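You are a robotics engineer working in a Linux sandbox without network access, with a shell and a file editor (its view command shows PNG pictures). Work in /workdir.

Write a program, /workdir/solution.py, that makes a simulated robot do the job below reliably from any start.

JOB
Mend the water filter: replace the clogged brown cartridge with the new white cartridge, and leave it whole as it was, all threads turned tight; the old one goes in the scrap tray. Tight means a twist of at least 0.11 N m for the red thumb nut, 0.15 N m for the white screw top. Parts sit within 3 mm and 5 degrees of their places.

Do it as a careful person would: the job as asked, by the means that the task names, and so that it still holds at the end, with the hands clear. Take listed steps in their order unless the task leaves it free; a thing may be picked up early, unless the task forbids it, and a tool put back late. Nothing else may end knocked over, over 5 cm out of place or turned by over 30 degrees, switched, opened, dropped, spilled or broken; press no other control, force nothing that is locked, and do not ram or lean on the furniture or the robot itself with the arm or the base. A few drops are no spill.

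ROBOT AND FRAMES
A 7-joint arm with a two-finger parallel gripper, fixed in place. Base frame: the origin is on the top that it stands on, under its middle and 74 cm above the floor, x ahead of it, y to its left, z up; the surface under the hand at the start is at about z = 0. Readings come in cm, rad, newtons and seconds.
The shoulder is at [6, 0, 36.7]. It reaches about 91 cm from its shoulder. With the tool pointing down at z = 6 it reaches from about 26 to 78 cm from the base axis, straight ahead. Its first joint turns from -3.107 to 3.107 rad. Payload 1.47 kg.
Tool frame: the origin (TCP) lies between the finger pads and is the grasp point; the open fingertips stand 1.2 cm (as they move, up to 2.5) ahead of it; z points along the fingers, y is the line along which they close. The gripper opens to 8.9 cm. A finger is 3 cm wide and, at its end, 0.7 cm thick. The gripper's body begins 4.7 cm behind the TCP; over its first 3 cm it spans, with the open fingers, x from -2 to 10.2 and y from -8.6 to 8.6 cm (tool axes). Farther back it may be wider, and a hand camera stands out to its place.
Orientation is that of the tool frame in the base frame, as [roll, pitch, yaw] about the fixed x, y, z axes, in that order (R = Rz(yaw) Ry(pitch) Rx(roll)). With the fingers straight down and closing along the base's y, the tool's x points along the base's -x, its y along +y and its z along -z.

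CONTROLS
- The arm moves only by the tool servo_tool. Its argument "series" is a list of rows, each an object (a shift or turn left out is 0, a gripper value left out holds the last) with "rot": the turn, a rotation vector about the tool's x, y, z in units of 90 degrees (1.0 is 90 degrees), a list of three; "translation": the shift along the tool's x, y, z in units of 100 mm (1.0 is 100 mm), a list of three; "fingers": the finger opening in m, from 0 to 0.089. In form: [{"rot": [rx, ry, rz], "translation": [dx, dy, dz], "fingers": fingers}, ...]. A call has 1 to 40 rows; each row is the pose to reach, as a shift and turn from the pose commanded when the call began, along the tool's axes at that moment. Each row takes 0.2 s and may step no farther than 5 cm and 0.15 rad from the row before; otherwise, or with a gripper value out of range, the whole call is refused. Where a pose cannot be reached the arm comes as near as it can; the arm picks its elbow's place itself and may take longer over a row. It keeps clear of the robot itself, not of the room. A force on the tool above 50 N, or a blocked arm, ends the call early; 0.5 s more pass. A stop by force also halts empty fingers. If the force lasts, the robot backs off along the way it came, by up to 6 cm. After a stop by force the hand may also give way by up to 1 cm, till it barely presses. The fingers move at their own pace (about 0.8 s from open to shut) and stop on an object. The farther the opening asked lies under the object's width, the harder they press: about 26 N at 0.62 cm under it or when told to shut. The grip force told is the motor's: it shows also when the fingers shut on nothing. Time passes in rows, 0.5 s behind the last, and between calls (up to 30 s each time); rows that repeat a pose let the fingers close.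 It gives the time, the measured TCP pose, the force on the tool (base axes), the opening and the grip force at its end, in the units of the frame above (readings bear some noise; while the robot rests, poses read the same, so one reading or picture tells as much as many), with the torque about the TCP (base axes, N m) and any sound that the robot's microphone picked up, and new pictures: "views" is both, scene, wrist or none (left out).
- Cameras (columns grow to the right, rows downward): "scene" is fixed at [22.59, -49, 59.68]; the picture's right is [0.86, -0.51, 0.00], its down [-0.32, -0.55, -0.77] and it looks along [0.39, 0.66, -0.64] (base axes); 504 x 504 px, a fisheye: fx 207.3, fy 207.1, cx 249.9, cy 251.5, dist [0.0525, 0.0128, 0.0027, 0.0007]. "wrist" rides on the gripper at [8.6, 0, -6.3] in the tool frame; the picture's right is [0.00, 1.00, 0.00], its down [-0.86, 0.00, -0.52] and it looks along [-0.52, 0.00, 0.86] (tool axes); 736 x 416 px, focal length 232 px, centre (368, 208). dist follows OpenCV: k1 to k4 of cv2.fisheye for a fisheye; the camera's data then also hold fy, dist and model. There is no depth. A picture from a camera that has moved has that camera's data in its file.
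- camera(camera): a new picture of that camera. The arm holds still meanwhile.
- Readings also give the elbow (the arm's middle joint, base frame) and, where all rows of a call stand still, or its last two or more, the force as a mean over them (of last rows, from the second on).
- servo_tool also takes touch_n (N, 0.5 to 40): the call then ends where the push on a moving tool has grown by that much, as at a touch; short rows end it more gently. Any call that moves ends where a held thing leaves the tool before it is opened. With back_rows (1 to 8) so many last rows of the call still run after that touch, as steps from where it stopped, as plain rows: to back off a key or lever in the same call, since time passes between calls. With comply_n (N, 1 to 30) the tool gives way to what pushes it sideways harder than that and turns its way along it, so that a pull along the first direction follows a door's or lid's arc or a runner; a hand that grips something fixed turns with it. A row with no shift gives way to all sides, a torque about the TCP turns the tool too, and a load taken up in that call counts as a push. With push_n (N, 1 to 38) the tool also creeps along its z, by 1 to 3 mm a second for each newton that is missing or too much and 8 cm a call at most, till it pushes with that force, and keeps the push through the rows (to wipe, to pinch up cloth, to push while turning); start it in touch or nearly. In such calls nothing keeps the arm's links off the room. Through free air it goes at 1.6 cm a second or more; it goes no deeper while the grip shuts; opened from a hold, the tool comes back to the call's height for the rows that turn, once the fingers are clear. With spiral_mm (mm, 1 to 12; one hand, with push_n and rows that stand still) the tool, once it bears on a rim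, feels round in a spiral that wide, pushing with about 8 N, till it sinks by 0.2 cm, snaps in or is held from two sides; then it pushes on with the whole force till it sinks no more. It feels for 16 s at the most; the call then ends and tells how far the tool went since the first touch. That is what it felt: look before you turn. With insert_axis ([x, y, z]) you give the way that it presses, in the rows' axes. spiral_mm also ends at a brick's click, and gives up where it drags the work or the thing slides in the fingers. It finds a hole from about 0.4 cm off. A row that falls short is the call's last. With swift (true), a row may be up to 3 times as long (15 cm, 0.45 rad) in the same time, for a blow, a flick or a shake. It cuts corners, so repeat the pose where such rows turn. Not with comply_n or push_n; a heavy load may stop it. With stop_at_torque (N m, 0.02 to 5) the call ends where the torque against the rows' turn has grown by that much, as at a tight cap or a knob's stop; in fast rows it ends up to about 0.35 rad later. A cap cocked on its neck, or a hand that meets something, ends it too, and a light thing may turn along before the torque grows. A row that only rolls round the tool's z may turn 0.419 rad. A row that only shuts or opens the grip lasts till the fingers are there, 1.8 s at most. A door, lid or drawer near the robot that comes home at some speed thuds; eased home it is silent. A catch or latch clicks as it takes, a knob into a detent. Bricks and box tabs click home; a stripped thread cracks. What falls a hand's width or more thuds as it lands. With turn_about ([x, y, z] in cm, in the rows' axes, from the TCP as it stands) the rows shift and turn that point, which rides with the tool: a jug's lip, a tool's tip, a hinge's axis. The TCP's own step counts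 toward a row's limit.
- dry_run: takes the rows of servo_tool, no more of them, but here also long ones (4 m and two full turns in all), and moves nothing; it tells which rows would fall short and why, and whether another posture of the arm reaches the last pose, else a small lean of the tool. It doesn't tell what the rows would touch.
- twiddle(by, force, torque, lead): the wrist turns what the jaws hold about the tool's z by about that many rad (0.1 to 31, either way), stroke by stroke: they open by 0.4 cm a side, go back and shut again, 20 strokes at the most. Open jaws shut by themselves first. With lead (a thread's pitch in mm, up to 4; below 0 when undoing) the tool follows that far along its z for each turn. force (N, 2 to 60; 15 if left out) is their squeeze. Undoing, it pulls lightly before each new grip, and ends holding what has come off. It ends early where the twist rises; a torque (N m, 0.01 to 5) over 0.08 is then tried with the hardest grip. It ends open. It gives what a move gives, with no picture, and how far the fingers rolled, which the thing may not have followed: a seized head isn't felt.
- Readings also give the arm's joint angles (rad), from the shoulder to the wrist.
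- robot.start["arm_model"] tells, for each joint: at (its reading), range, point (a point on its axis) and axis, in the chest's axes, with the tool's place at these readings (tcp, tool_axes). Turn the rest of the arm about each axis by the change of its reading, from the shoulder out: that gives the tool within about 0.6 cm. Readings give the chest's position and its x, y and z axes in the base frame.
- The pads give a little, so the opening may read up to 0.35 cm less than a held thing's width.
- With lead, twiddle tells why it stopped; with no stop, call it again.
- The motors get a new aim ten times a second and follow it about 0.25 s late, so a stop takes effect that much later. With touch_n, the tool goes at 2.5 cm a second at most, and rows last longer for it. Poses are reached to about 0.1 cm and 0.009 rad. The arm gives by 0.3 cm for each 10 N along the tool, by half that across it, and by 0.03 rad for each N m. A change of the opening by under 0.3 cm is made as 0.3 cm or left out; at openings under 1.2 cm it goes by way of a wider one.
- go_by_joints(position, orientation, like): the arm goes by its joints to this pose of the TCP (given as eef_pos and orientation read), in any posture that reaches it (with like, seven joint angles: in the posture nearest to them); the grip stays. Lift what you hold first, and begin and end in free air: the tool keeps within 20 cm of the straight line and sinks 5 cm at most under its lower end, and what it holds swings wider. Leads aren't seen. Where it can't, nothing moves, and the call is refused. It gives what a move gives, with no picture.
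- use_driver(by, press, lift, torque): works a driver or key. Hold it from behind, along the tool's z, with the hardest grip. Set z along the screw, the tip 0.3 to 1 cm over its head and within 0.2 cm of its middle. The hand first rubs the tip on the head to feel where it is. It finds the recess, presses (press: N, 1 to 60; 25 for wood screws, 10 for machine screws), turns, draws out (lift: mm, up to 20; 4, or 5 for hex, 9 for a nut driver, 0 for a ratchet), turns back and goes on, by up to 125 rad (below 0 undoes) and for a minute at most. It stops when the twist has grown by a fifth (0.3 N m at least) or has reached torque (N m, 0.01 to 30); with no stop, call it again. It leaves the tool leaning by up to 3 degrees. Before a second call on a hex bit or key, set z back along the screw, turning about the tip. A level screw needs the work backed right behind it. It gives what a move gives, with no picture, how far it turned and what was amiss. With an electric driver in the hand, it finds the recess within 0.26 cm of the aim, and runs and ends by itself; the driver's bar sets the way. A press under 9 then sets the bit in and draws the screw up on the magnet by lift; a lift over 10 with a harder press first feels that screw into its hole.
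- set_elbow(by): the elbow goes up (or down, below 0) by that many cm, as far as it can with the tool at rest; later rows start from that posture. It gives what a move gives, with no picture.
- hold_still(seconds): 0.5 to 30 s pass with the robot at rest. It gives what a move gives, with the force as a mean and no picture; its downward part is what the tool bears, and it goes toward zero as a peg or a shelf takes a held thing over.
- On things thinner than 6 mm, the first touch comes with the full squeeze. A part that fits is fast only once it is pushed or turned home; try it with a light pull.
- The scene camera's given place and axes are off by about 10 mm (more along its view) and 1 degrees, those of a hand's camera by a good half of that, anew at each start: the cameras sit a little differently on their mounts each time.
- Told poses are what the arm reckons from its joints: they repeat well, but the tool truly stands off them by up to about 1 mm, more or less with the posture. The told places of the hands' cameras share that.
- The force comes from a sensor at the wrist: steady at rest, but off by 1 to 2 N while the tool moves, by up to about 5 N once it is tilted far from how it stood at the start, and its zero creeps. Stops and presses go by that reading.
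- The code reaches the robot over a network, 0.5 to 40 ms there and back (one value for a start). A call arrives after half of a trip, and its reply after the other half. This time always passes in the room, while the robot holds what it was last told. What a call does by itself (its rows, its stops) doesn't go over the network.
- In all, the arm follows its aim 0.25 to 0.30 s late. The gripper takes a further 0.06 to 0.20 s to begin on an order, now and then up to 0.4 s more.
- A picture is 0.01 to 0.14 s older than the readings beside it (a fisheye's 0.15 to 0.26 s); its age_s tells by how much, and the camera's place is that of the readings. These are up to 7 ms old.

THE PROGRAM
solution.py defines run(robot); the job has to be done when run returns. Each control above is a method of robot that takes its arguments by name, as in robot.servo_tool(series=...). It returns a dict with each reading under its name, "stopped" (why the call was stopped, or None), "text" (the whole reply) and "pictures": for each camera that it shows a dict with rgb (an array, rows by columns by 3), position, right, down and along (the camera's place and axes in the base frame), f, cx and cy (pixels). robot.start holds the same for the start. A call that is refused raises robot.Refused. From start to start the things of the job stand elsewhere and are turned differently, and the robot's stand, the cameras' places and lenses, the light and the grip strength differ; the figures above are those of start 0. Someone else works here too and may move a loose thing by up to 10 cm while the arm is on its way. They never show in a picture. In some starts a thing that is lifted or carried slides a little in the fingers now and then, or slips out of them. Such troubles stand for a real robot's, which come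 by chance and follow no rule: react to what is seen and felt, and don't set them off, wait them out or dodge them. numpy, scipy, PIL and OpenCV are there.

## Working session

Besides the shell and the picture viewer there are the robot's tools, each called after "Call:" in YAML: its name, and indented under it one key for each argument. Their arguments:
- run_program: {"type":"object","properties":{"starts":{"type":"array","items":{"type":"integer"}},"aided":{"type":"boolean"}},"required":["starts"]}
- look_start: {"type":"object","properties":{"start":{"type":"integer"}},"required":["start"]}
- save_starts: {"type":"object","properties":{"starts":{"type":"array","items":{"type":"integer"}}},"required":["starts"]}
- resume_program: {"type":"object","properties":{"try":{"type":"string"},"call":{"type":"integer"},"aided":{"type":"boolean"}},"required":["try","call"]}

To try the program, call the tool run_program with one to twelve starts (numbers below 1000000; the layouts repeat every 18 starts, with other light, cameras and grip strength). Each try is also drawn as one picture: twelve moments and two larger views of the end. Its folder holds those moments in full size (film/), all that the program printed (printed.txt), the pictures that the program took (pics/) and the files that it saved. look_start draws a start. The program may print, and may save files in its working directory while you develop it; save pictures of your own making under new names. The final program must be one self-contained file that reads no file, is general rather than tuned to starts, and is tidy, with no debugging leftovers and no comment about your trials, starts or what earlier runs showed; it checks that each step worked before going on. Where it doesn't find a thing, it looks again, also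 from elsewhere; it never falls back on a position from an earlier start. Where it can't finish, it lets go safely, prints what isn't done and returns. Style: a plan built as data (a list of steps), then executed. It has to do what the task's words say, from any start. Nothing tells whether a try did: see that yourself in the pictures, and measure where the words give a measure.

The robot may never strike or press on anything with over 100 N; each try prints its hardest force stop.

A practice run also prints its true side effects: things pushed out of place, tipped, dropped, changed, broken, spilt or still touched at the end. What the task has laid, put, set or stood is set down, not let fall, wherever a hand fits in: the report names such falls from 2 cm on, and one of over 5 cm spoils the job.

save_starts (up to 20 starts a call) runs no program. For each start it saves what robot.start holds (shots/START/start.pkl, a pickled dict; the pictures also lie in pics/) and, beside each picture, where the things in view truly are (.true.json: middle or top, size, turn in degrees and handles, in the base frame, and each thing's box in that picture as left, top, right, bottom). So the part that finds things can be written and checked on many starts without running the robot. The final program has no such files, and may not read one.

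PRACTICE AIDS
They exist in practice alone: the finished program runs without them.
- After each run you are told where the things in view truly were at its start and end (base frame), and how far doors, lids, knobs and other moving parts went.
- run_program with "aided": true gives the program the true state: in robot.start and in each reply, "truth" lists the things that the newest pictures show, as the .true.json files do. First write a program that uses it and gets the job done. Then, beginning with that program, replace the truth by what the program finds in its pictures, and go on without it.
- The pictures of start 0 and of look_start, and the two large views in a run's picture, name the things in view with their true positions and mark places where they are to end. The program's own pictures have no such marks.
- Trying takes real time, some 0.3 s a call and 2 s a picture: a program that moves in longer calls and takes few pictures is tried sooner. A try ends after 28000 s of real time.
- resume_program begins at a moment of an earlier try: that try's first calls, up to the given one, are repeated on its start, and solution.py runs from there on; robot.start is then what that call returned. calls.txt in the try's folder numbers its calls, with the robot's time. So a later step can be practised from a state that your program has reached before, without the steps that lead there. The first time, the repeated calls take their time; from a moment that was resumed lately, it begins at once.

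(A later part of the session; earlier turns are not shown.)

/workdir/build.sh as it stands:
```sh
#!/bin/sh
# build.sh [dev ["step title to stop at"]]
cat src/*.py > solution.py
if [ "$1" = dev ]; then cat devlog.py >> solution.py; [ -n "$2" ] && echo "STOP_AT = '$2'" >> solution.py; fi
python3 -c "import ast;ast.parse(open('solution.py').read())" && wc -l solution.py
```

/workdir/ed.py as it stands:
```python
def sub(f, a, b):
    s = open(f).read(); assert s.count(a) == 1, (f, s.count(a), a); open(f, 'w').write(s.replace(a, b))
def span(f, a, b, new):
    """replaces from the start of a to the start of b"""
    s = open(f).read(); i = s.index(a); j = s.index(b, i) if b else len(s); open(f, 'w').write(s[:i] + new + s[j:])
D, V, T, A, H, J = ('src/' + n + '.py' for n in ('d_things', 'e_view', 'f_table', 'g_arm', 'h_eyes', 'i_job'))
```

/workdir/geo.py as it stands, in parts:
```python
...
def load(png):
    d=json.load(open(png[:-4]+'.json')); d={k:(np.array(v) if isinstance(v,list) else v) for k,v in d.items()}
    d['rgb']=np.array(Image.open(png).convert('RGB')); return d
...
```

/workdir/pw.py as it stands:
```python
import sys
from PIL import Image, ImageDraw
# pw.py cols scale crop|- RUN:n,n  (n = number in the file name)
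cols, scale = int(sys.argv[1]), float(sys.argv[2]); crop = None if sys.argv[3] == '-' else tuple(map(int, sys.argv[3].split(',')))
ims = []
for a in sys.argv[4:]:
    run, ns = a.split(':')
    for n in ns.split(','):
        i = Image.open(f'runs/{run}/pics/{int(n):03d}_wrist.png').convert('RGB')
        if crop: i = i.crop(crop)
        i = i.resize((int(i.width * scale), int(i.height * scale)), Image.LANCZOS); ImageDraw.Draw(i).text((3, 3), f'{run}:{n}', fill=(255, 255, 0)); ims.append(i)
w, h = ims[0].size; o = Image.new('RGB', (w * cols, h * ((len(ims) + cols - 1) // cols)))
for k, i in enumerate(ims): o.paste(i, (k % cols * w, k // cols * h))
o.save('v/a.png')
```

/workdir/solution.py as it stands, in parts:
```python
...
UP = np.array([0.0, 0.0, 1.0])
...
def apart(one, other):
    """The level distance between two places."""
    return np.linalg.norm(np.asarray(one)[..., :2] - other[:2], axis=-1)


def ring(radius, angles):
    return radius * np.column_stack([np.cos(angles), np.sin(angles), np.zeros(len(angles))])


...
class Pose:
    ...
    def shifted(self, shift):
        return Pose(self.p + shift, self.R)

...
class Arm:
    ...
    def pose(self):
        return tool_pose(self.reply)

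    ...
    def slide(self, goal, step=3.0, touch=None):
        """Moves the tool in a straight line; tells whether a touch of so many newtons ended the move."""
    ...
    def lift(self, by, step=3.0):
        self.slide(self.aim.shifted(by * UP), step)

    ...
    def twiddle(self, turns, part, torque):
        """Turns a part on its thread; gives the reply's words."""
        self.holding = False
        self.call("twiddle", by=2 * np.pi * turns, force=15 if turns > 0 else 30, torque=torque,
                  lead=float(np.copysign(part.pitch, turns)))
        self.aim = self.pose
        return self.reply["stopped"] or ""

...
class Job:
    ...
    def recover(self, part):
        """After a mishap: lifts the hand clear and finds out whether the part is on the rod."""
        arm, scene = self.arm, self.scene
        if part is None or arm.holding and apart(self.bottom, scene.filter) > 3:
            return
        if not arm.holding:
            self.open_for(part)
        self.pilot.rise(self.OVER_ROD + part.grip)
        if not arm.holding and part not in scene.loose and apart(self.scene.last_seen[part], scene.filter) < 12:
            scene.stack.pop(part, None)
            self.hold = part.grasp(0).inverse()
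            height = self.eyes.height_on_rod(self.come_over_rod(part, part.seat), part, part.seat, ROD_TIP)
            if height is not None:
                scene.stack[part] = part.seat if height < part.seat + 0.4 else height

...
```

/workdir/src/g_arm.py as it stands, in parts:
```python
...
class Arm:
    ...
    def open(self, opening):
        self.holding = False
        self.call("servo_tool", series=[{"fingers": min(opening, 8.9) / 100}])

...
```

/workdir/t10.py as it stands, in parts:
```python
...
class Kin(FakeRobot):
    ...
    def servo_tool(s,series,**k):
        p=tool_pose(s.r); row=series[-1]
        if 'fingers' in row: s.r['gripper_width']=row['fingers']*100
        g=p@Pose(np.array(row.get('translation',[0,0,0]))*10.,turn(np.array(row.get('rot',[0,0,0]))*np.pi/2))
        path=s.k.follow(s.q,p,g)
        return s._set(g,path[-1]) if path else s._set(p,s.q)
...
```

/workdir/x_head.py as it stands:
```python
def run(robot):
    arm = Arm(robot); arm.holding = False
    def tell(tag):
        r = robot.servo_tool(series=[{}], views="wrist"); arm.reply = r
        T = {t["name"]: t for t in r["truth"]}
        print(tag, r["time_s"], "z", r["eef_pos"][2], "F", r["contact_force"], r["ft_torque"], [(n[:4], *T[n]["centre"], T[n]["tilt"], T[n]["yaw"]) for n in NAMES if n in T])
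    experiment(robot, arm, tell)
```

View /workdir/runs/043_start112/film.png

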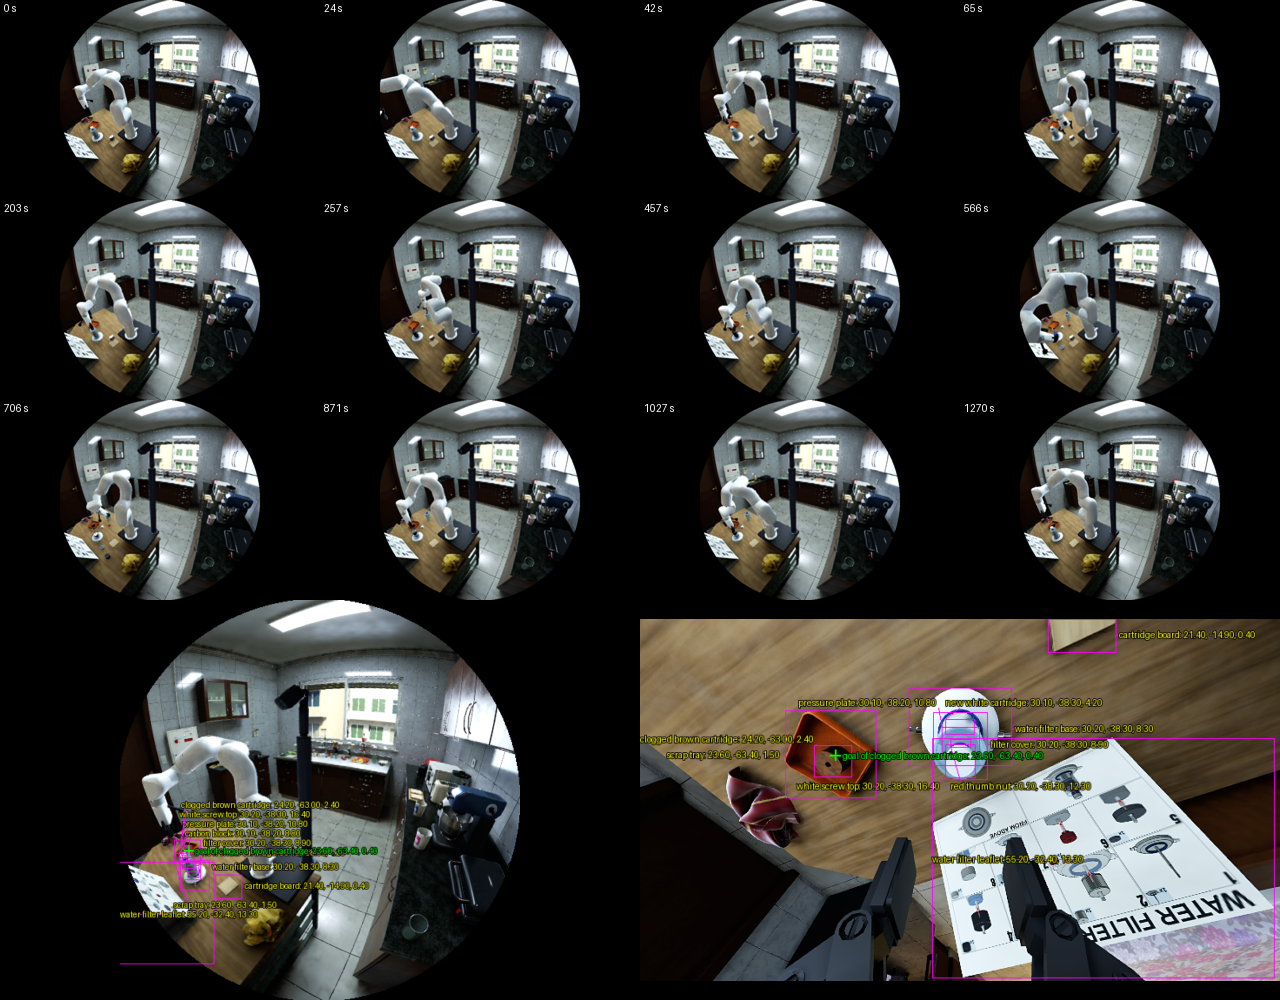

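```bash
cd /workdir; for s in 112 116 117 115; do echo == $s; ls runs/043_start$s/pics | grep wrist.png | tr '\n' ' ' | cut -c1-60; python3 - <<EOF
import json,glob,numpy as np
for f in sorted(glob.glob('runs/043_start$s/pics/*_wrist.json')):
    d=json.load(open(f)); 
    if f.endswith('000_wrist.json'): print(d.keys())
    n=int(f.split('/')[-1][:3])
    if n>38: print(n, np.round(d['position'],0).astype(int).tolist(), end='; ')
print()
EOF
done
```

```text
== 112
000_wrist.png 006_wrist.png 008_wrist.png 011_wrist.png 013_
dict_keys(['position', 'right', 'down', 'along', 'f', 'cx', 'cy', 'age_s'])
39 [31, -30, 33]; 43 [38, -40, 33]; 45 [38, -40, 28]; 48 [29, -38, 37]; 51 [12, -49, 28]; 55 [18, -33, 17]; 58 [30, -24, 17]; 64 [39, -38, 28]; 70 [39, -38, 25]; 78 [23, -54, 15]; 89 [39, -38, 36]; 97 [9, -55, 23]; 107 [37, -33, 28]; 112 [37, -33, 21]; 116 [37, -33, 21]; 120 [37, -33, 21]; 124 [24, -32, 23]; 129 [11, -35, 15]; 141 [33, -30, 27]; 146 [33, -30, 20]; 150 [37, -13, 15]; 162 [36, -47, 22]; 167 [37, -47, 11]; 173 [45, -1, 9]; 183 [36, -47, 21]; 188 [36, -47, 10]; 194 [13, -29, 9]; 203 [34, -28, 23]; 211 [34, -60, 16]; 217 [35, -60, 16]; 223 [29, -27, 17]; 233 [21, -45, 23]; 241 [21, -45, 23]; 245 [-3, -40, 17]; 256 [33, -49, 21]; 264 [33, -49, 21]; 270 [45, -7, 18]; 281 [24, -47, 22]; 296 [24, -47, 21]; 300 [27, -26, 18]; 310 [22, -36, 27]; 318 [22, -36, 27]; 323 [4, -37, 16]; 334 [2, -38, 16]; 338 [14, -48, 41]; 341 [10, -36, 41]; 346 [1, -45, 41]; 348 [7, -39, 16]; 351 [8, -50, 16]; 361 [39, -38, 28]; 369 [39, -38, 22]; 373 [22, -38, 21]; 377 [22, -38, 21]; 381 [22, -38, 21]; 384 [30, -47, 21]; 388 [30, -47, 28]; 393 [7, -65, 31]; 402 [37, -33, 36]; 410 [37, -33, 36]; 413 [24, -49, 17]; 422 [39, -38, 28]; 433 [39, -38, 25]; 436 [21, -38, 25]; 440 [21, -38, 25];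 443 [22, -35, 25]; 447 [22, -35, 28]; 
== 116
000_wrist.png 003_wrist.png 006_wrist.png 009_wrist.png 011_
dict_keys(['position', 'right', 'down', 'along', 'f', 'cx', 'cy', 'age_s'])
41 [27, 43, 33]; 44 [27, 43, 28]; 46 [29, 35, 37]; 49 [11, 46, 29]; 52 [43, 13, 17]; 57 [32, 9, 21]; 63 [22, 40, 28]; 69 [22, 40, 25]; 76 [43, 43, 15]; 85 [29, 43, 36]; 95 [45, 20, 23]; 105 [24, 41, 28]; 110 [24, 42, 21]; 114 [24, 42, 21]; 118 [24, 42, 21]; 122 [27, 26, 23]; 129 [33, 47, 15]; 138 [21, 37, 27]; 143 [21, 37, 20]; 151 [21, 37, 20]; 158 [21, 37, 20]; 165 [21, 37, 20]; 172 [21, 37, 20]; 177 [43, 43, 15]; 187 [25, 45, 22]; 192 [25, 45, 11]; 197 [1, 31, 9]; 206 [22, 43, 21]; 211 [22, 43, 10]; 219 [22, 43, 10]; 226 [22, 43, 10]; 232 [47, -7, 9]; 242 [40, 35, 23]; 249 [38, 56, 16]; 256 [39, 55, 16]; 262 [39, 20, 17]; 270 [38, 28, 23]; 272 [36, 29, 34]; 282 [38, 28, 23]; 286 [49, -4, 17]; 299 [44, 11, 17]; 301 [49, 9, 41]; 304 [37, 4, 41]; 309 [46, -4, 41]; 311 [40, -11, 17]; 314 [53, -5, 17]; 323 [18, 35, 21]; 332 [18, 35, 21]; 336 [2, 40, 18]; 348 [40, 35, 22]; 357 [40, 35, 22]; 361 [57, 50, 18]; 370 [20, 35, 27]; 378 [20, 35, 28]; 383 [37, 53, 16]; 391 [26, 43, 28]; 398 [26, 43, 22]; 402 [32, 27, 21]; 406 [32, 27, 21]; 409 [32, 26, 21]; 413 [30, 43, 21]; 417 [30, 43, 28]; 420 [48, 27, 31]; 430 [20, 35, 36]; 438 [20, 34, 36]; 441 [44, 43, 17]; 450 [31, 43, 28]; 460 [32, 43, 25]; 464 [31, 43, 25]; 467 [32, 43, 25]; 471 [37, 34, 24]; 475 [37, 34, 28]; 
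== 117
000_wrist.png 003_wrist.png 005_wrist.png 008_wrist.png 010_
dict_keys(['position', 'right', 'down', 'along', 'f', 'cx', 'cy', 'age_s'])
39 [10, 31, 33]; 43 [13, 43, 33]; 45 [13, 43, 28]; 49 [18, 35, 37]; 54 [37, 28, 29]; 57 [40, 10, 15]; 59 [30, 23, 15]; 66 [25, 38, 28]; 72 [9, 32, 25]; 76 [9, 32, 25]; 83 [21, 47, 15]; 92 [10, 40, 36]; 101 [43, 31, 23]; 111 [20, 43, 28]; 117 [20, 43, 21]; 121 [20, 43, 21]; 125 [20, 43, 21]; 129 [11, 29, 23]; 133 [9, 48, 15]; 143 [10, 40, 28]; 148 [10, 40, 20]; 155 [10, 40, 20]; 163 [10, 40, 20]; 170 [10, 40, 20]; 177 [10, 40, 20]; 181 [35, 49, 15]; 192 [20, 45, 22]; 197 [21, 45, 11]; 202 [43, 37, 9]; 213 [28, 38, 21]; 218 [28, 38, 10]; 225 [45, 47, 9]; 235 [28, 38, 23]; 243 [34, 59, 16]; 249 [34, 57, 16]; 253 [36, 18, 17]; 262 [28, 32, 23]; 271 [28, 32, 23]; 274 [56, 40, 17]; 283 [24, 44, 21]; 292 [24, 44, 21]; 297 [43, 31, 18]; 306 [26, 41, 22]; 319 [26, 41, 21]; 323 [46, 44, 18]; 333 [47, 41, 18]; 335 [37, 48, 41]; 338 [32, 37, 41]; 343 [45, 38, 41]; 345 [36, 32, 18]; 350 [30, 48, 18]; 359 [22, 42, 28]; 367 [22, 42, 27]; 371 [21, 59, 16]; 380 [26, 35, 28]; 387 [26, 35, 22]; 391 [26, 35, 21]; 395 [26, 35, 21]; 398 [26, 35, 21]; 402 [25, 32, 21]; 406 [24, 31, 28]; 409 [50, 11, 31]; 418 [22, 28, 36]; 427 [22, 28, 36]; 430 [33, 39, 17]; 438 [20, 27, 28]; 453 [20, 27, 25]; 457 [20, 27, 25]; 460 [20, 27, 25]; 464 [22, 42, 24]; 468 [23, 42, 28]; 
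== 115
000_wrist.png 006_wrist.png 008_wrist.png 011_wrist.png 013_
dict_keys(['position', 'right', 'down', 'along', 'f', 'cx', 'cy', 'age_s'])
41 [35, -47, 33]; 43 [35, -47, 28]; 46 [26, -44, 37]; 49 [33, -24, 29]; 52 [37, -21, 16]; 54 [25, -33, 16]; 60 [28, -53, 28]; 66 [28, -35, 25]; 70 [28, -35, 25]; 78 [15, -43, 15]; 87 [35, -39, 36]; 96 [7, -43, 23]; 98 [7, -43, 24]; 108 [35, -39, 28]; 113 [35, -39, 21]; 117 [35, -39, 21]; 121 [34, -39, 21]; 125 [22, -37, 23]; 130 [17, -56, 15]; 139 [34, -39, 27]; 145 [34, -39, 20]; 152 [34, -39, 20]; 156 [11, -57, 15]; 167 [34, -53, 21]; 172 [34, -53, 11]; 176 [11, -41, 9]; 187 [27, -55, 21]; 192 [27, -55, 10]; 198 [49, -11, 9]; 207 [32, -31, 17]; 211 [17, -44, 23]; 219 [15, -66, 16]; 225 [14, -65, 16]; 231 [25, -34, 17]; 240 [17, -47, 23]; 248 [17, -47, 23]; 253 [37, -25, 17]; 265 [17, -47, 21]; 273 [17, -47, 21]; 277 [1, -36, 18]; 288 [31, -34, 21]; 370 [31, -33, 22]; 378 [31, -34, 22]; 383 [10, -60, 18]; 393 [36, -44, 28]; 401 [36, -44, 28]; 406 [18, -61, 16]; 415 [36, -44, 28]; 435 [36, -44, 22]; 439 [19, -44, 21]; 442 [19, -44, 21]; 446 [19, -44, 21]; 450 [20, -40, 21]; 454 [20, -40, 28]; 459 [-9, -33, 31]; 468 [19, -41, 36]; 476 [19, -41, 36]; 480 [6, -46, 17]; 490 [19, -41, 28]; 500 [19, -41, 25]; 504 [19, -41, 25]; 507 [19, -41, 24]; 511 [21, -38, 25]; 515 [21, -38, 28]; 
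```

```bash
cd /workdir; python3 pw.py 3 0.6 - 043_start112:323,334,348 043_start116:286,299,311 043_start117:323,333,345 043_start115:277,288,370
```

```text
(no output)
```

View /workdir/v/a.png

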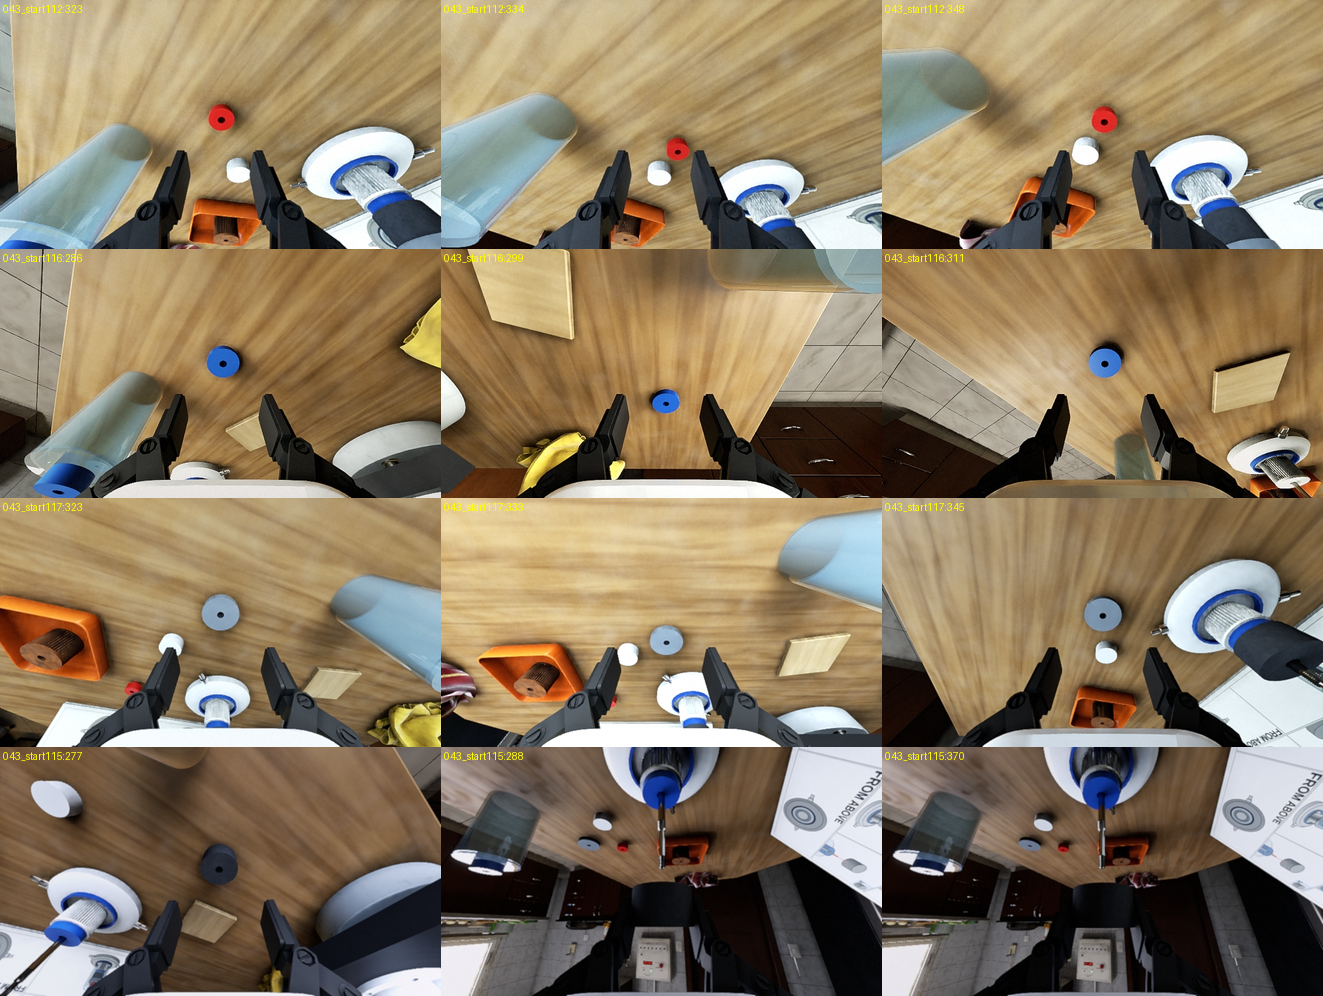

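```bash
cd /workdir; sed -n 255,290p runs/043_start115/calls.txt | tr '\n' ';'; echo; sed -n 335,356p runs/043_start115/calls.txt | tr '\n' ';'; cat x9.py; cat runs/043_start115/pics/288_wrist.json;  cat runs/043_start115/pics/370_wrist.json
```

```text
255 771.4 s go_by_joints;256 772.6 s servo_tool;257 773.4 s servo_tool;258 774.5 s servo_tool;259 775.7 s servo_tool;260 778.1 s servo_tool;261 781.0 s servo_tool;262 781.8 s servo_tool;263 782.6 s servo_tool;264 784.1 s servo_tool;265 784.9 s servo_tool;266 785.9 s servo_tool;267 787.2 s servo_tool;268 788.0 s servo_tool;269 789.0 s servo_tool;270 790.5 s servo_tool;271 791.3 s servo_tool;272 792.3 s servo_tool;273 793.8 s servo_tool;274 794.6 s servo_tool;275 795.6 s servo_tool;276 797.0 s servo_tool;277 797.8 s servo_tool;278 798.8 s servo_tool;279 800.2 s servo_tool;280 801.0 s servo_tool;281 802.0 s servo_tool;282 803.5 s servo_tool;283 804.3 s servo_tool;284 805.3 s servo_tool;285 807.0 s servo_tool;286 807.8 s servo_tool;287 808.8 s servo_tool;288 810.2 s servo_tool;289 811.0 s servo_tool;290 812.0 s servo_tool;
335 862.7 s servo_tool;336 863.6 s go_by_joints;337 864.4 s servo_tool;338 865.5 s servo_tool;339 866.7 s servo_tool;340 869.1 s servo_tool;341 873.1 s servo_tool;342 875.1 s servo_tool;343 876.3 s servo_tool;344 877.9 s servo_tool;345 878.7 s servo_tool;346 879.8 s servo_tool;347 882.5 s go_by_joints;348 883.9 s go_by_joints;349 885.6 s servo_tool;350 886.4 s servo_tool;351 887.6 s go_by_joints;352 891.0 s servo_tool;353 892.5 s servo_tool;354 893.2 s servo_tool;355 894.9 s servo_tool;356 896.4 s servo_tool;def experiment(robot, arm, tell):
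    r = robot.start
    print(r["eef_pos"], r["gripper_width"], r["gripper_force"], r["stopped"], [l for l in r["text"].split("\n") if "heard" in l])
    tell("now")
NAMES = ("white screw top",)
{"position": [30.87, -33.56, 21.48], "right": [0.9497, -0.3132, 0.0015], "down": [-0.1134, -0.3394, 0.9338], "along": [-0.2919, -0.887, -0.3578], "f": 232.1, "cx": 368.0, "cy": 208.0, "age_s": 0.025}{"position": [31.0, -33.47, 21.67], "right": [0.9501, -0.3119, 0.0029], "down": [-0.1156, -0.3438, 0.9319], "along": [-0.2897, -0.8857, -0.3627], "f": 232.1, "cx": 368.0, "cy": 208.0, "age_s": 0.035}
```

```bash
cd /workdir; cp solution.py clean_043.py; cat > x10.py <<'EOF'
def experiment(robot, arm, tell):
    r = robot.start
    print(r["eef_pos"], r["orientation"], r["gripper_width"], r["gripper_force"], r["stopped"], r["contact_force"])
    tell("now")
NAMES = ("carbon block", "water filter base", "blue spacer")
EOF
cat src/*.py x_head.py x10.py > solution.py
```

```text
(no output)
```

Call:
resume_program:
  try: "043_start115"
  call: 258
  aided: true

```text
start 115: the program ran to its end; ended at 775 s after 1 calls; force stops 0; side effects: filter carbon is still touched; picture: runs/044_start115/film.png
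truly, at the start (base frame, cm): water filter base middle [27.5, -43.9, 8.3], turned -95.0 degrees; new white cartridge middle [24.6, -21.4, 2.8], turned -105.0 degrees; blue spacer middle [27.5, -43.9, 6.7], turned -95.0 degrees; carbon block middle [27.5, -43.9, 8.8], turned -95.0 degrees; pressure plate middle [27.5, -43.9, 10.8], turned -95.0 degrees; filter cover middle [27.5, -43.9, 8.9], turned -95.0 degrees; red thumb nut middle [27.5, -43.9, 12.3], turned -95.0 degrees; white screw top middle [27.5, -43.9, 16.4], turned -95.0 degrees; clogged brown cartridge middle [27.5, -43.9, 4.2], turned -95.0 degrees; filter scrap top [25.1, -68.7, 0.4], turned -103.0 degrees
truly, at the end (base frame, cm): water filter base middle [27.5, -43.9, 8.3], turned -95.0 degrees; new white cartridge middle [27.5, -44.0, 4.2], turned -142.0 degrees; blue spacer middle [27.5, -44.0, 6.8], turned 175.0 degrees; carbon block middle [27.6, -43.7, 20.1], turned -42.0 degrees; pressure plate middle [2.1, -57.2, 0.6], turned -131.0 degrees; filter cover middle [-1.6, -43.0, 6.7], turned -131.0 degrees; red thumb nut middle [10.2, -60.9, 1.0], turned 81.0 degrees; white screw top middle [12.0, -51.0, 0.9], turned 61.0 degrees; clogged brown cartridge middle [24.8, -69.1, 2.4], turned -113.0 degrees; filter scrap top [25.1, -68.7, 0.4], turned -103.0 degrees; water filter leaflet middle [53.1, -46.6, 13.3], turned -79.0 degrees; cartridge board middle [21.2, -25.2, 0.4], turned -86.0 degrees; scrap tray middle [25.1, -68.7, 1.5], turned -103.0 degrees
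[27.7, -43.55, 21.79] [-3.14, 0.649, 1.255] 4.95 19.4 None [0.3, 0.4, -1.7]
now 775.3 z 21.75 F [0.3, 0.3, -1.9] [-0.13, 0.02, -0.07] [('carb', 27.6, -43.7, 20.1, 1, -42.0), ('wate', 27.5, -43.9, 8.3, 0, -95.0), ('blue', 27.5, -44.0, 6.8, 0, 175.0)]
```

Call:
resume_program:
  try: "043_start115"
  call: 261
  aided: true

```text
start 115: the program ran to its end; ended at 782 s after 1 calls; force stops 0; side effects: filter carbon is still touched; picture: runs/045_start115/film.png
truly, at the start (base frame, cm): water filter base middle [27.5, -43.9, 8.3], turned -95.0 degrees; new white cartridge middle [24.6, -21.4, 2.8], turned -105.0 degrees; blue spacer middle [27.5, -43.9, 6.7], turned -95.0 degrees; carbon block middle [27.5, -43.9, 8.8], turned -95.0 degrees; pressure plate middle [27.5, -43.9, 10.8], turned -95.0 degrees; filter cover middle [27.5, -43.9, 8.9], turned -95.0 degrees; red thumb nut middle [27.5, -43.9, 12.3], turned -95.0 degrees; white screw top middle [27.5, -43.9, 16.4], turned -95.0 degrees; clogged brown cartridge middle [27.5, -43.9, 4.2], turned -95.0 degrees; filter scrap top [25.1, -68.7, 0.4], turned -103.0 degrees
truly, at the end (base frame, cm): water filter base middle [27.5, -43.9, 8.3], turned -95.0 degrees; new white cartridge middle [27.5, -44.0, 4.2], turned -142.0 degrees; blue spacer middle [27.5, -44.0, 6.8], turned 175.0 degrees; carbon block middle [27.5, -43.8, 12.7], turned -42.0 degrees; pressure plate middle [2.1, -57.2, 0.6], turned -131.0 degrees; filter cover middle [-1.6, -43.0, 6.7], turned -131.0 degrees; red thumb nut middle [10.2, -60.9, 1.0], turned 81.0 degrees; white screw top middle [12.0, -51.0, 0.9], turned 61.0 degrees; clogged brown cartridge middle [24.8, -69.1, 2.4], turned -113.0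 degrees; filter scrap top [25.1, -68.7, 0.4], turned -103.0 degrees; cartridge board middle [21.2, -25.2, 0.4], turned -86.0 degrees; water filter leaflet middle [53.1, -46.6, 13.3], turned -79.0 degrees; scrap tray middle [25.1, -68.7, 1.5], turned -103.0 degrees
[27.63, -43.6, 14.3] [-3.138, 0.651, 1.255] 4.95 17.2 stopped in row 12: the force on the tool changed by as much as was asked; the commanded pose now lies on the row's line, as far along as the tool got [-0.1, -1.0, -2.6]
now 781.8 z 14.31 F [-0.3, -0.6, -2.5] [-0.16, 0.02, -0.05] [('carb', 27.5, -43.8, 12.7, 0, -42.0), ('wate', 27.5, -43.9, 8.3, 0, -95.0), ('blue', 27.5, -44.0, 6.8, 0, 175.0)]
```

```bash
cd /workdir; cat > x10.py <<'EOF'
def experiment(robot, arm, tell):
    np.set_printoptions(precision=2, suppress=True)
    start = arm.pose
    arm.aim = start
    def rep(tag):
        r = arm.reply
        print(tag, arm.pose.p - start.p, r["contact_force"], (r["stopped"] or "")[:18])
    rep("start")
    for shift in np.vstack([np.zeros((1, 3)), ring(0.1, np.arange(6) * np.pi / 3), ring(0.2, np.arange(8) * np.pi / 4)]):
        arm.lift(0.4)
        arm.slide(start.shifted(shift + 0.3 * UP), 0.15, touch=6); F = arm.reply["contact_force"]
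        t = arm.slide(start.shifted(shift - 0.7 * UP), 0.15, touch=3); rep(f"{shift} F0={F}")
        if not t:
            arm.slide(start.shifted(shift + 0.3 * UP))
NAMES = ("carbon block", "water filter base", "blue spacer")
EOF
cat src/*.py x_head.py x10.py > solution.py; grep -n "collar\|thread" /workdir/notes* 2>/dev/null | head; python3 pw.py 1 3 300,0,440,260 043_start115:288
```

```text
(no output)
```

Call:
resume_program:
  try: "043_start115"
  call: 261
  aided: true

```text
start 115: the program ran to its end; ended at 830 s after 45 calls; force stops 0; side effects: filter carbon is still touched; picture: runs/046_start115/film.png
truly, at the start (base frame, cm): water filter base middle [27.5, -43.9, 8.3], turned -95.0 degrees; new white cartridge middle [24.6, -21.4, 2.8], turned -105.0 degrees; blue spacer middle [27.5, -43.9, 6.7], turned -95.0 degrees; carbon block middle [27.5, -43.9, 8.8], turned -95.0 degrees; pressure plate middle [27.5, -43.9, 10.8], turned -95.0 degrees; filter cover middle [27.5, -43.9, 8.9], turned -95.0 degrees; red thumb nut middle [27.5, -43.9, 12.3], turned -95.0 degrees; white screw top middle [27.5, -43.9, 16.4], turned -95.0 degrees; clogged brown cartridge middle [27.5, -43.9, 4.2], turned -95.0 degrees; filter scrap top [25.1, -68.7, 0.4], turned -103.0 degrees
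truly, at the end (base frame, cm): water filter base middle [27.5, -43.9, 8.3], turned -95.0 degrees; new white cartridge middle [27.5, -43.9, 4.2], turned -142.0 degrees; blue spacer middle [27.5, -43.9, 6.8], turned 175.0 degrees; carbon block middle [27.7, -43.9, 12.7], turned -42.0 degrees; pressure plate middle [2.1, -57.2, 0.6], turned -131.0 degrees; filter cover middle [-1.6, -43.0, 6.7], turned -131.0 degrees; red thumb nut middle [10.2, -60.9, 1.0], turned 81.0 degrees; white screw top middle [12.0, -51.0, 0.9], turned 61.0 degrees; clogged brown cartridge middle [24.8, -69.1, 2.4], turned -113.0 degrees; filter scrap top [25.1, -68.7, 0.4], turned -103.0 degrees; cartridge board middle [21.2, -25.2, 0.4], turned -86.0 degrees; water filter leaflet middle [53.1, -46.6, 13.3], turned -79.0 degrees; scrap tray middle [25.1, -68.7, 1.5], turned -103.0 degrees
start [0. 0. 0.] [-0.1, -1.0, -2.6] stopped in row 12:
[0. 0. 0.] F0=[-0.8, -2.0, -2.5] [0.02 0.01 0.03] [-0.4, -0.7, -1.0] stopped in row 5: 
[0.1 0.  0. ] F0=[-1.2, -2.0, -1.1] [ 0.04 -0.03  0.1 ] [-1.0, -2.9, -2.7] stopped in row 4: 
[0.05 0.09 0.  ] F0=[-1.0, -4.5, -2.6] [0.01 0.03 0.03] [-1.4, -1.8, -1.2] stopped in row 6: 
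[-0.05  0.09  0.  ] F0=[-0.5, -3.2, -0.4] [-0.01  0.04  0.04] [-0.1, -3.6, -2.1] stopped in row 5: 
[-0.1  0.   0. ] F0=[0.7, -2.2, -1.0] [-0.06  0.04  0.04] [0.3, -0.8, -0.4] stopped in row 4: 
[-0.05 -0.09  0.  ] F0=[-0.1, -0.4, -1.8] [-0.07  0.04  0.05] [0.2, 0.2, -1.1] stopped in row 4: 
[ 0.05 -0.09  0.  ] F0=[-0.5, -0.5, -2.1] [ 0.07 -0.01  0.03] [0.0, -0.1, -1.3] stopped in row 4: 
[0.2 0.  0. ] F0=[-2.1, -1.7, -1.0] [ 0.09 -0.01  0.02] [-1.5, -1.1, -1.3] stopped in row 5: 
[0.14 0.14 0.  ] F0=[-1.6, -5.8, -3.1] [0.01 0.01 0.18] [-0.6, -3.0, -2.7] stopped in row 4: 
[0.  0.2 0. ] F0=[-1.7, -3.4, -0.5] [-0.02  0.07  0.41] [-0.6, -3.2, -2.5] stopped in row 3: 
[-0.14  0.14  0.  ] F0=[0.1, -3.8, -0.5] [0.01 0.04 0.03] [-0.8, -3.6, -2.7] stopped in row 5: 
[-0.2  0.   0. ] F0=[1.1, -3.2, -1.3] [-0.03  0.04  0.03] [0.8, -2.6, -1.6] stopped in row 5: 
[-0.14 -0.14  0.  ] F0=[0.5, -1.0, -1.7] [-0.06  0.02  0.04] [0.2, 0.1, -1.0] stopped in row 4: 
[-0.  -0.2  0. ] F0=[0.2, 0.3, -1.9] [ 0.11 -0.06  0.02] [0.0, 0.5, -0.9] stopped in row 5: 
[ 0.14 -0.14  0.  ] F0=[-1.8, -0.8, -1.2] [ 0.1  -0.06  0.01] [-1.9, -1.5, -1.2] stopped in row 4:
```

View /workdir/v/a.png

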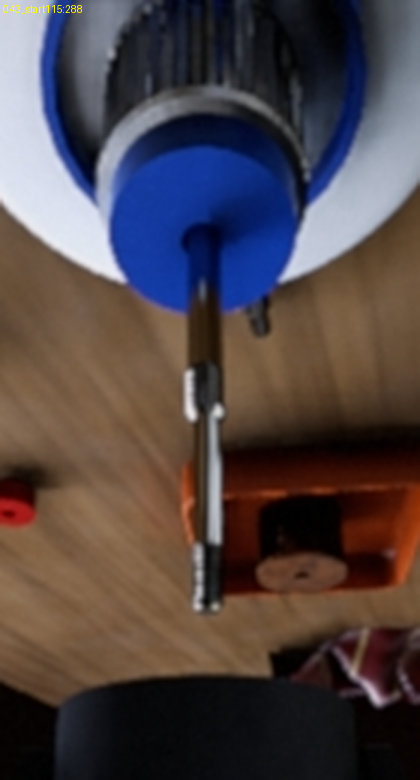

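```bash
cd /workdir; cat > e3.py <<'EOF'
from ed import *
sub(J, '''        if not arm.holding and part not in scene.loose and apart(self.scene.last_seen[part], scene.filter) < 12:
''', '''        astray = not arm.holding and part in scene.last_seen and part not in scene.loose
        if astray and apart(scene.last_seen[part], scene.filter) < 12:
''')
EOF
PYTHONPATH=. python3 e3.py; tail -32 runs/043_start118/calls.txt | tr '\n' ';'; grep -n twiddle runs/043_start118/calls.txt | tr '\n' ';'
cat > x10.py <<'EOF'
def experiment(robot, arm, tell):
    r = robot.start
    print("last:", r["stopped"], r["gripper_width"])
    for torque in (0.12, 0.16, 0.2):
        r = robot.twiddle(by=1.0, force=15, torque=torque, lead=1.0)
        print(torque, r["stopped"], [l for l in r["text"].split("\n") if "roll" in l and l not in (r["stopped"] or "")][:1])
        tell("after")
NAMES = ("white screw top", "red thumb nut", "water filter base")
EOF
cat src/*.py x_head.py x10.py > solution.py
```

```text
341 1071.9 s servo_tool;342 1073.8 s servo_tool;343 1074.6 s servo_tool;344 1076.2 s servo_tool;345 1077.6 s servo_tool;346 1079.5 s go_by_joints;347 1081.2 s servo_tool;348 1082.0 s servo_tool;349 1083.0 s servo_tool;350 1084.1 s servo_tool;351 1086.5 s servo_tool;352 1087.6 s servo_tool;353 1088.4 s servo_tool;354 1089.0 s servo_tool;355 1089.8 s servo_tool;356 1090.5 s servo_tool;357 1091.7 s servo_tool;358 1092.5 s servo_tool;359 1093.3 s servo_tool;360 1136.2 s twiddle;361 1136.9 s servo_tool;362 1137.8 s servo_tool;363 1189.8 s twiddle;364 1190.5 s servo_tool;365 1191.3 s servo_tool;366 1204.3 s twiddle;367 1205.1 s servo_tool;368 1205.9 s servo_tool;369 1218.1 s twiddle;370 1218.8 s servo_tool;371 1219.6 s servo_tool;372 1221.2 s servo_tool;55:55 135.4 s twiddle;58:58 202.5 s twiddle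;61:61 212.6 s twiddle;95:95 343.0 s twiddle;98:98 405.0 s twiddle;101:101 467.5 s twiddle;104:104 487.4 s twiddle;299:299 882.5 s twiddle;302:302 933.7 s twiddle;305:305 984.6 s twiddle;308:308 999.0 s twiddle;311:311 1020.5 s twiddle;360:360 1136.2 s twiddle;363:363 1189.8 s twiddle;366:366 1204.3 s twiddle;369:369 1218.1 s twiddle;
```

Call:
resume_program:
  try: "043_start118"
  call: 311
  aided: true

```text
start 118: the program ran to its end; ended at 1058 s after 6 calls; force stops 0; side effects: none; picture: runs/047_start118/film.png
truly, at the start (base frame, cm): water filter base middle [30.4, -45.7, 8.3], turned -75.0 degrees; new white cartridge middle [22.8, -26.4, 2.8], turned 99.0 degrees; blue spacer middle [30.4, -45.7, 6.7], turned -75.0 degrees; carbon block middle [30.4, -45.7, 8.8], turned -75.0 degrees; pressure plate middle [30.4, -45.7, 10.8], turned -75.0 degrees; filter cover middle [30.4, -45.7, 8.9], turned -75.0 degrees; red thumb nut middle [30.4, -45.7, 12.3], turned -75.0 degrees; white screw top middle [30.4, -45.7, 16.4], turned -75.0 degrees; clogged brown cartridge middle [30.4, -45.7, 4.2], turned -75.0 degrees; filter scrap top [21.6, -67.8, 0.4], turned -108.0 degrees; scrap tray middle [21.6, -67.8, 1.5], turned -108.0 degrees; cartridge board middle [20.7, -24.8, 0.4], turned -93.0 degrees
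truly, at the end (base frame, cm): water filter base middle [30.4, -45.7, 8.3], turned -75.0 degrees; new white cartridge middle [30.4, -45.7, 4.2], turned 94.0 degrees; blue spacer middle [30.4, -45.8, 6.7], turned -78.0 degrees; carbon block middle [30.4, -45.6, 8.8], turned 178.0 degrees; pressure plate middle [30.4, -45.7, 10.8], turned -69.0 degrees; filter cover middle [48.1, -3.0, 6.7], turned -20.0 degrees; red thumb nut middle [30.4, -45.7, 12.3], turned 105.0 degrees; white screw top middle [10.0, -51.0, 0.9], turned -17.0 degrees; clogged brown cartridge middle [21.9, -68.0, 2.4], turned -110.0 degrees; filter scrap top [21.6, -67.8, 0.4], turned -108.0 degrees; water filter leaflet middle [54.7, -36.1, 13.3], turned -92.0 degrees; cartridge board middle [20.7, -24.8, 0.4], turned -93.0 degrees; scrap tray middle [21.6, -67.8, 1.5], turned -108.0 degrees
last: the twist at the wrist rose to the torque asked for 4.41
0.12 the twist at the wrist rose to the torque asked for ['fingers rolled: 0.0']
after 1032.8 z 14.3 F [0.7, -0.1, 0.4] [0.02, 0.09, 0.02] [('whit', 10.0, -51.0, 0.9, 0, -17.0), ('red ', 30.4, -45.7, 12.3, 0, 104.0), ('wate', 30.4, -45.7, 8.3, 0, -75.0)]
0.16 the twist at the wrist rose to the torque asked for ['fingers rolled: 0.0']
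after 1045.1 z 14.28 F [0.3, -0.3, 0.3] [0.05, 0.04, 0.0] [('whit', 10.0, -51.0, 0.9, 0, -17.0), ('red ', 30.4, -45.7, 12.3, 0, 104.0), ('wate', 30.4, -45.7, 8.3, 0, -75.0)]
0.2 the twist at the wrist rose to the torque asked for ['fingers rolled: 0.0']
after 1057.7 z 14.24 F [0.5, -0.2, 0.0] [0.04, 0.05, 0.0] [('whit', 10.0, -51.0, 0.9, 0, -17.0), ('red ', 30.4, -45.7, 12.3, 0, 105.0), ('wate', 30.4, -45.7, 8.3, 0, -75.0)]
```

Call:
resume_program:
  try: "043_start118"
  call: 369
  aided: true

```text
start 118: the program ran to its end; ended at 1257 s after 6 calls; force stops 0; side effects: none; picture: runs/048_start118/film.png
truly, at the start (base frame, cm): water filter base middle [30.4, -45.7, 8.3], turned -75.0 degrees; new white cartridge middle [22.8, -26.4, 2.8], turned 99.0 degrees; blue spacer middle [30.4, -45.7, 6.7], turned -75.0 degrees; carbon block middle [30.4, -45.7, 8.8], turned -75.0 degrees; pressure plate middle [30.4, -45.7, 10.8], turned -75.0 degrees; filter cover middle [30.4, -45.7, 8.9], turned -75.0 degrees; red thumb nut middle [30.4, -45.7, 12.3], turned -75.0 degrees; white screw top middle [30.4, -45.7, 16.4], turned -75.0 degrees; clogged brown cartridge middle [30.4, -45.7, 4.2], turned -75.0 degrees; filter scrap top [21.6, -67.8, 0.4], turned -108.0 degrees; scrap tray middle [21.6, -67.8, 1.5], turned -108.0 degrees; cartridge board middle [20.7, -24.8, 0.4], turned -93.0 degrees
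truly, at the end (base frame, cm): water filter base middle [30.4, -45.6, 8.3], turned -76.0 degrees; new white cartridge middle [30.4, -45.6, 4.2], turned 94.0 degrees; carbon block middle [30.4, -45.5, 8.8], turned 177.0 degrees; pressure plate middle [30.4, -45.6, 10.8], turned -70.0 degrees; filter cover middle [30.4, -45.5, 8.9], turned -75.0 degrees; red thumb nut middle [30.4, -45.6, 12.3], turned 104.0 degrees; white screw top middle [30.4, -45.6, 16.4], turned -16.0 degrees; clogged brown cartridge middle [21.9, -68.0, 2.4], turned -110.0 degrees; filter scrap top [21.6, -67.8, 0.4], turned -108.0 degrees; water filter leaflet middle [54.7, -36.1, 13.3], turned -92.0 degrees; cartridge board middle [20.7, -24.8, 0.4], turned -93.0 degrees; scrap tray middle [21.6, -67.8, 1.5], turned -108.0 degrees
last: the twist at the wrist rose to the torque asked for 5.21
0.12 the twist at the wrist rose to the torque asked for ['fingers rolled: 0.0']
after 1231.3 z 18.24 F [0.3, 0.2, 0.0] [-0.03, 0.02, 0.0] [('whit', 30.4, -45.6, 16.4, 0, -16.0), ('red ', 30.4, -45.6, 12.3, 0, 105.0), ('wate', 30.4, -45.6, 8.3, 0, -75.0)]
0.16 the twist at the wrist rose to the torque asked for ['fingers rolled: 0.0']
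after 1244.2 z 18.22 F [0.4, -0.2, 0.1] [0.04, 0.03, -0.01] [('whit', 30.4, -45.6, 16.4, 0, -16.0), ('red ', 30.4, -45.6, 12.3, 0, 105.0), ('wate', 30.4, -45.6, 8.3, 0, -75.0)]
0.2 the twist at the wrist rose to the torque asked for ['fingers rolled: 0.0']
after 1256.9 z 18.19 F [0.4, -0.1, 0.0] [0.02, 0.03, -0.01] [('whit', 30.4, -45.6, 16.4, 0, -16.0), ('red ', 30.4, -45.6, 12.3, 0, 104.0), ('wate', 30.4, -45.6, 8.3, 0, -76.0)]
```

```bash
cd /workdir; cat > x10.py <<'EOF'
def experiment(robot, arm, tell):
    tell("before")
    arm.aim = arm.pose
    robot.servo_tool(series=[{"fingers": 0.0}])
    r = robot.servo_tool(series=[{}] * 3); t0 = r["ft_torque"][2]
    print("grip", r["gripper_width"], r["gripper_force"], t0)
    for k in range(8):
        r = robot.servo_tool(series=[{"rot": [0, 0, 0.008]}, {"rot": [0, 0, 0.008]}, {"rot": [0, 0, 0.008]}], views="wrist")
        T = {t["name"]: t for t in r["truth"]}
        print(k, round(r["ft_torque"][2] - t0, 3), round(r["orientation"][2], 3), T["white screw top"]["yaw"], T["water filter base"]["yaw"])
NAMES = ("white screw top", "red thumb nut", "water filter base")
EOF
cat src/*.py x_head.py x10.py > solution.py
```

```text
(no output)
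```

Call:
resume_program:
  try: "043_start118"
  call: 369
  aided: true

```text
start 118: the program ran to its end; ended at 1232 s after 11 calls; force stops 0; side effects: filter knob is still touched; picture: runs/049_start118/film.png
truly, at the start (base frame, cm): water filter base middle [30.4, -45.7, 8.3], turned -75.0 degrees; new white cartridge middle [22.8, -26.4, 2.8], turned 99.0 degrees; blue spacer middle [30.4, -45.7, 6.7], turned -75.0 degrees; carbon block middle [30.4, -45.7, 8.8], turned -75.0 degrees; pressure plate middle [30.4, -45.7, 10.8], turned -75.0 degrees; filter cover middle [30.4, -45.7, 8.9], turned -75.0 degrees; red thumb nut middle [30.4, -45.7, 12.3], turned -75.0 degrees; white screw top middle [30.4, -45.7, 16.4], turned -75.0 degrees; clogged brown cartridge middle [30.4, -45.7, 4.2], turned -75.0 degrees; filter scrap top [21.6, -67.8, 0.4], turned -108.0 degrees; scrap tray middle [21.6, -67.8, 1.5], turned -108.0 degrees; cartridge board middle [20.7, -24.8, 0.4], turned -93.0 degrees
truly, at the end (base frame, cm): water filter base middle [30.4, -45.6, 8.3], turned -75.0 degrees; new white cartridge middle [30.4, -45.7, 4.2], turned 94.0 degrees; carbon block middle [30.4, -45.6, 8.8], turned 178.0 degrees; pressure plate middle [30.4, -45.7, 10.8], turned -70.0 degrees; filter cover middle [30.5, -45.6, 8.9], turned -74.0 degrees; red thumb nut middle [30.4, -45.6, 12.3], turned 104.0 degrees; white screw top middle [30.4, -45.6, 16.4], turned -18.0 degrees; clogged brown cartridge middle [21.9, -68.0, 2.4], turned -110.0 degrees; filter scrap top [21.6, -67.8, 0.4], turned -108.0 degrees; water filter leaflet middle [54.7, -36.1, 13.3], turned -92.0 degrees; cartridge board middle [20.7, -24.8, 0.4], turned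 -93.0 degrees; scrap tray middle [21.6, -67.8, 1.5], turned -108.0 degrees
before 1219.5 z 18.27 F [0.5, -0.2, 0.0] [0.02, 0.04, 0.0] [('whit', 30.4, -45.6, 16.4, 0, -15.0), ('red ', 30.4, -45.6, 12.3, 0, 104.0), ('wate', 30.4, -45.6, 8.3, 0, -75.0)]
grip 3.46 27.8 -0.2
0 0.19 2.641 -15.0 -75.0
1 0.44 2.634 -15.0 -75.0
2 0.72 2.625 -15.0 -75.0
3 0.57 2.609 -16.0 -75.0
4 0.44 2.604 -16.0 -75.0
5 0.46 2.589 -17.0 -75.0
6 0.43 2.574 -17.0 -75.0
7 0.51 2.562 -18.0 -75.0
```

```bash
cd /workdir; ./build.sh; diff clean_043.py solution.py; grep -n "truth\|open(\|print(" solution.py
```

```text
1645 solution.py
1519c1519,1520
<         if not arm.holding and part not in scene.loose and apart(self.scene.last_seen[part], scene.filter) < 12:
---
>         astray = not arm.holding and part in scene.last_seen and part not in scene.loose
>         if astray and apart(scene.last_seen[part], scene.filter) < 12:
714:    def open(self, opening):
1206:        self.arm.open(part.width + 2.2)
1595:        self.arm.open(8.9)
1631:            print(f"{title}: {trouble}")
1642:                print(f"letting go: {trouble}")
1643:            print("Not done: " + "; ".join(entry[0] for entry in PLAN[index:]) + ".")
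1645:    print("The filter is mended.")
```

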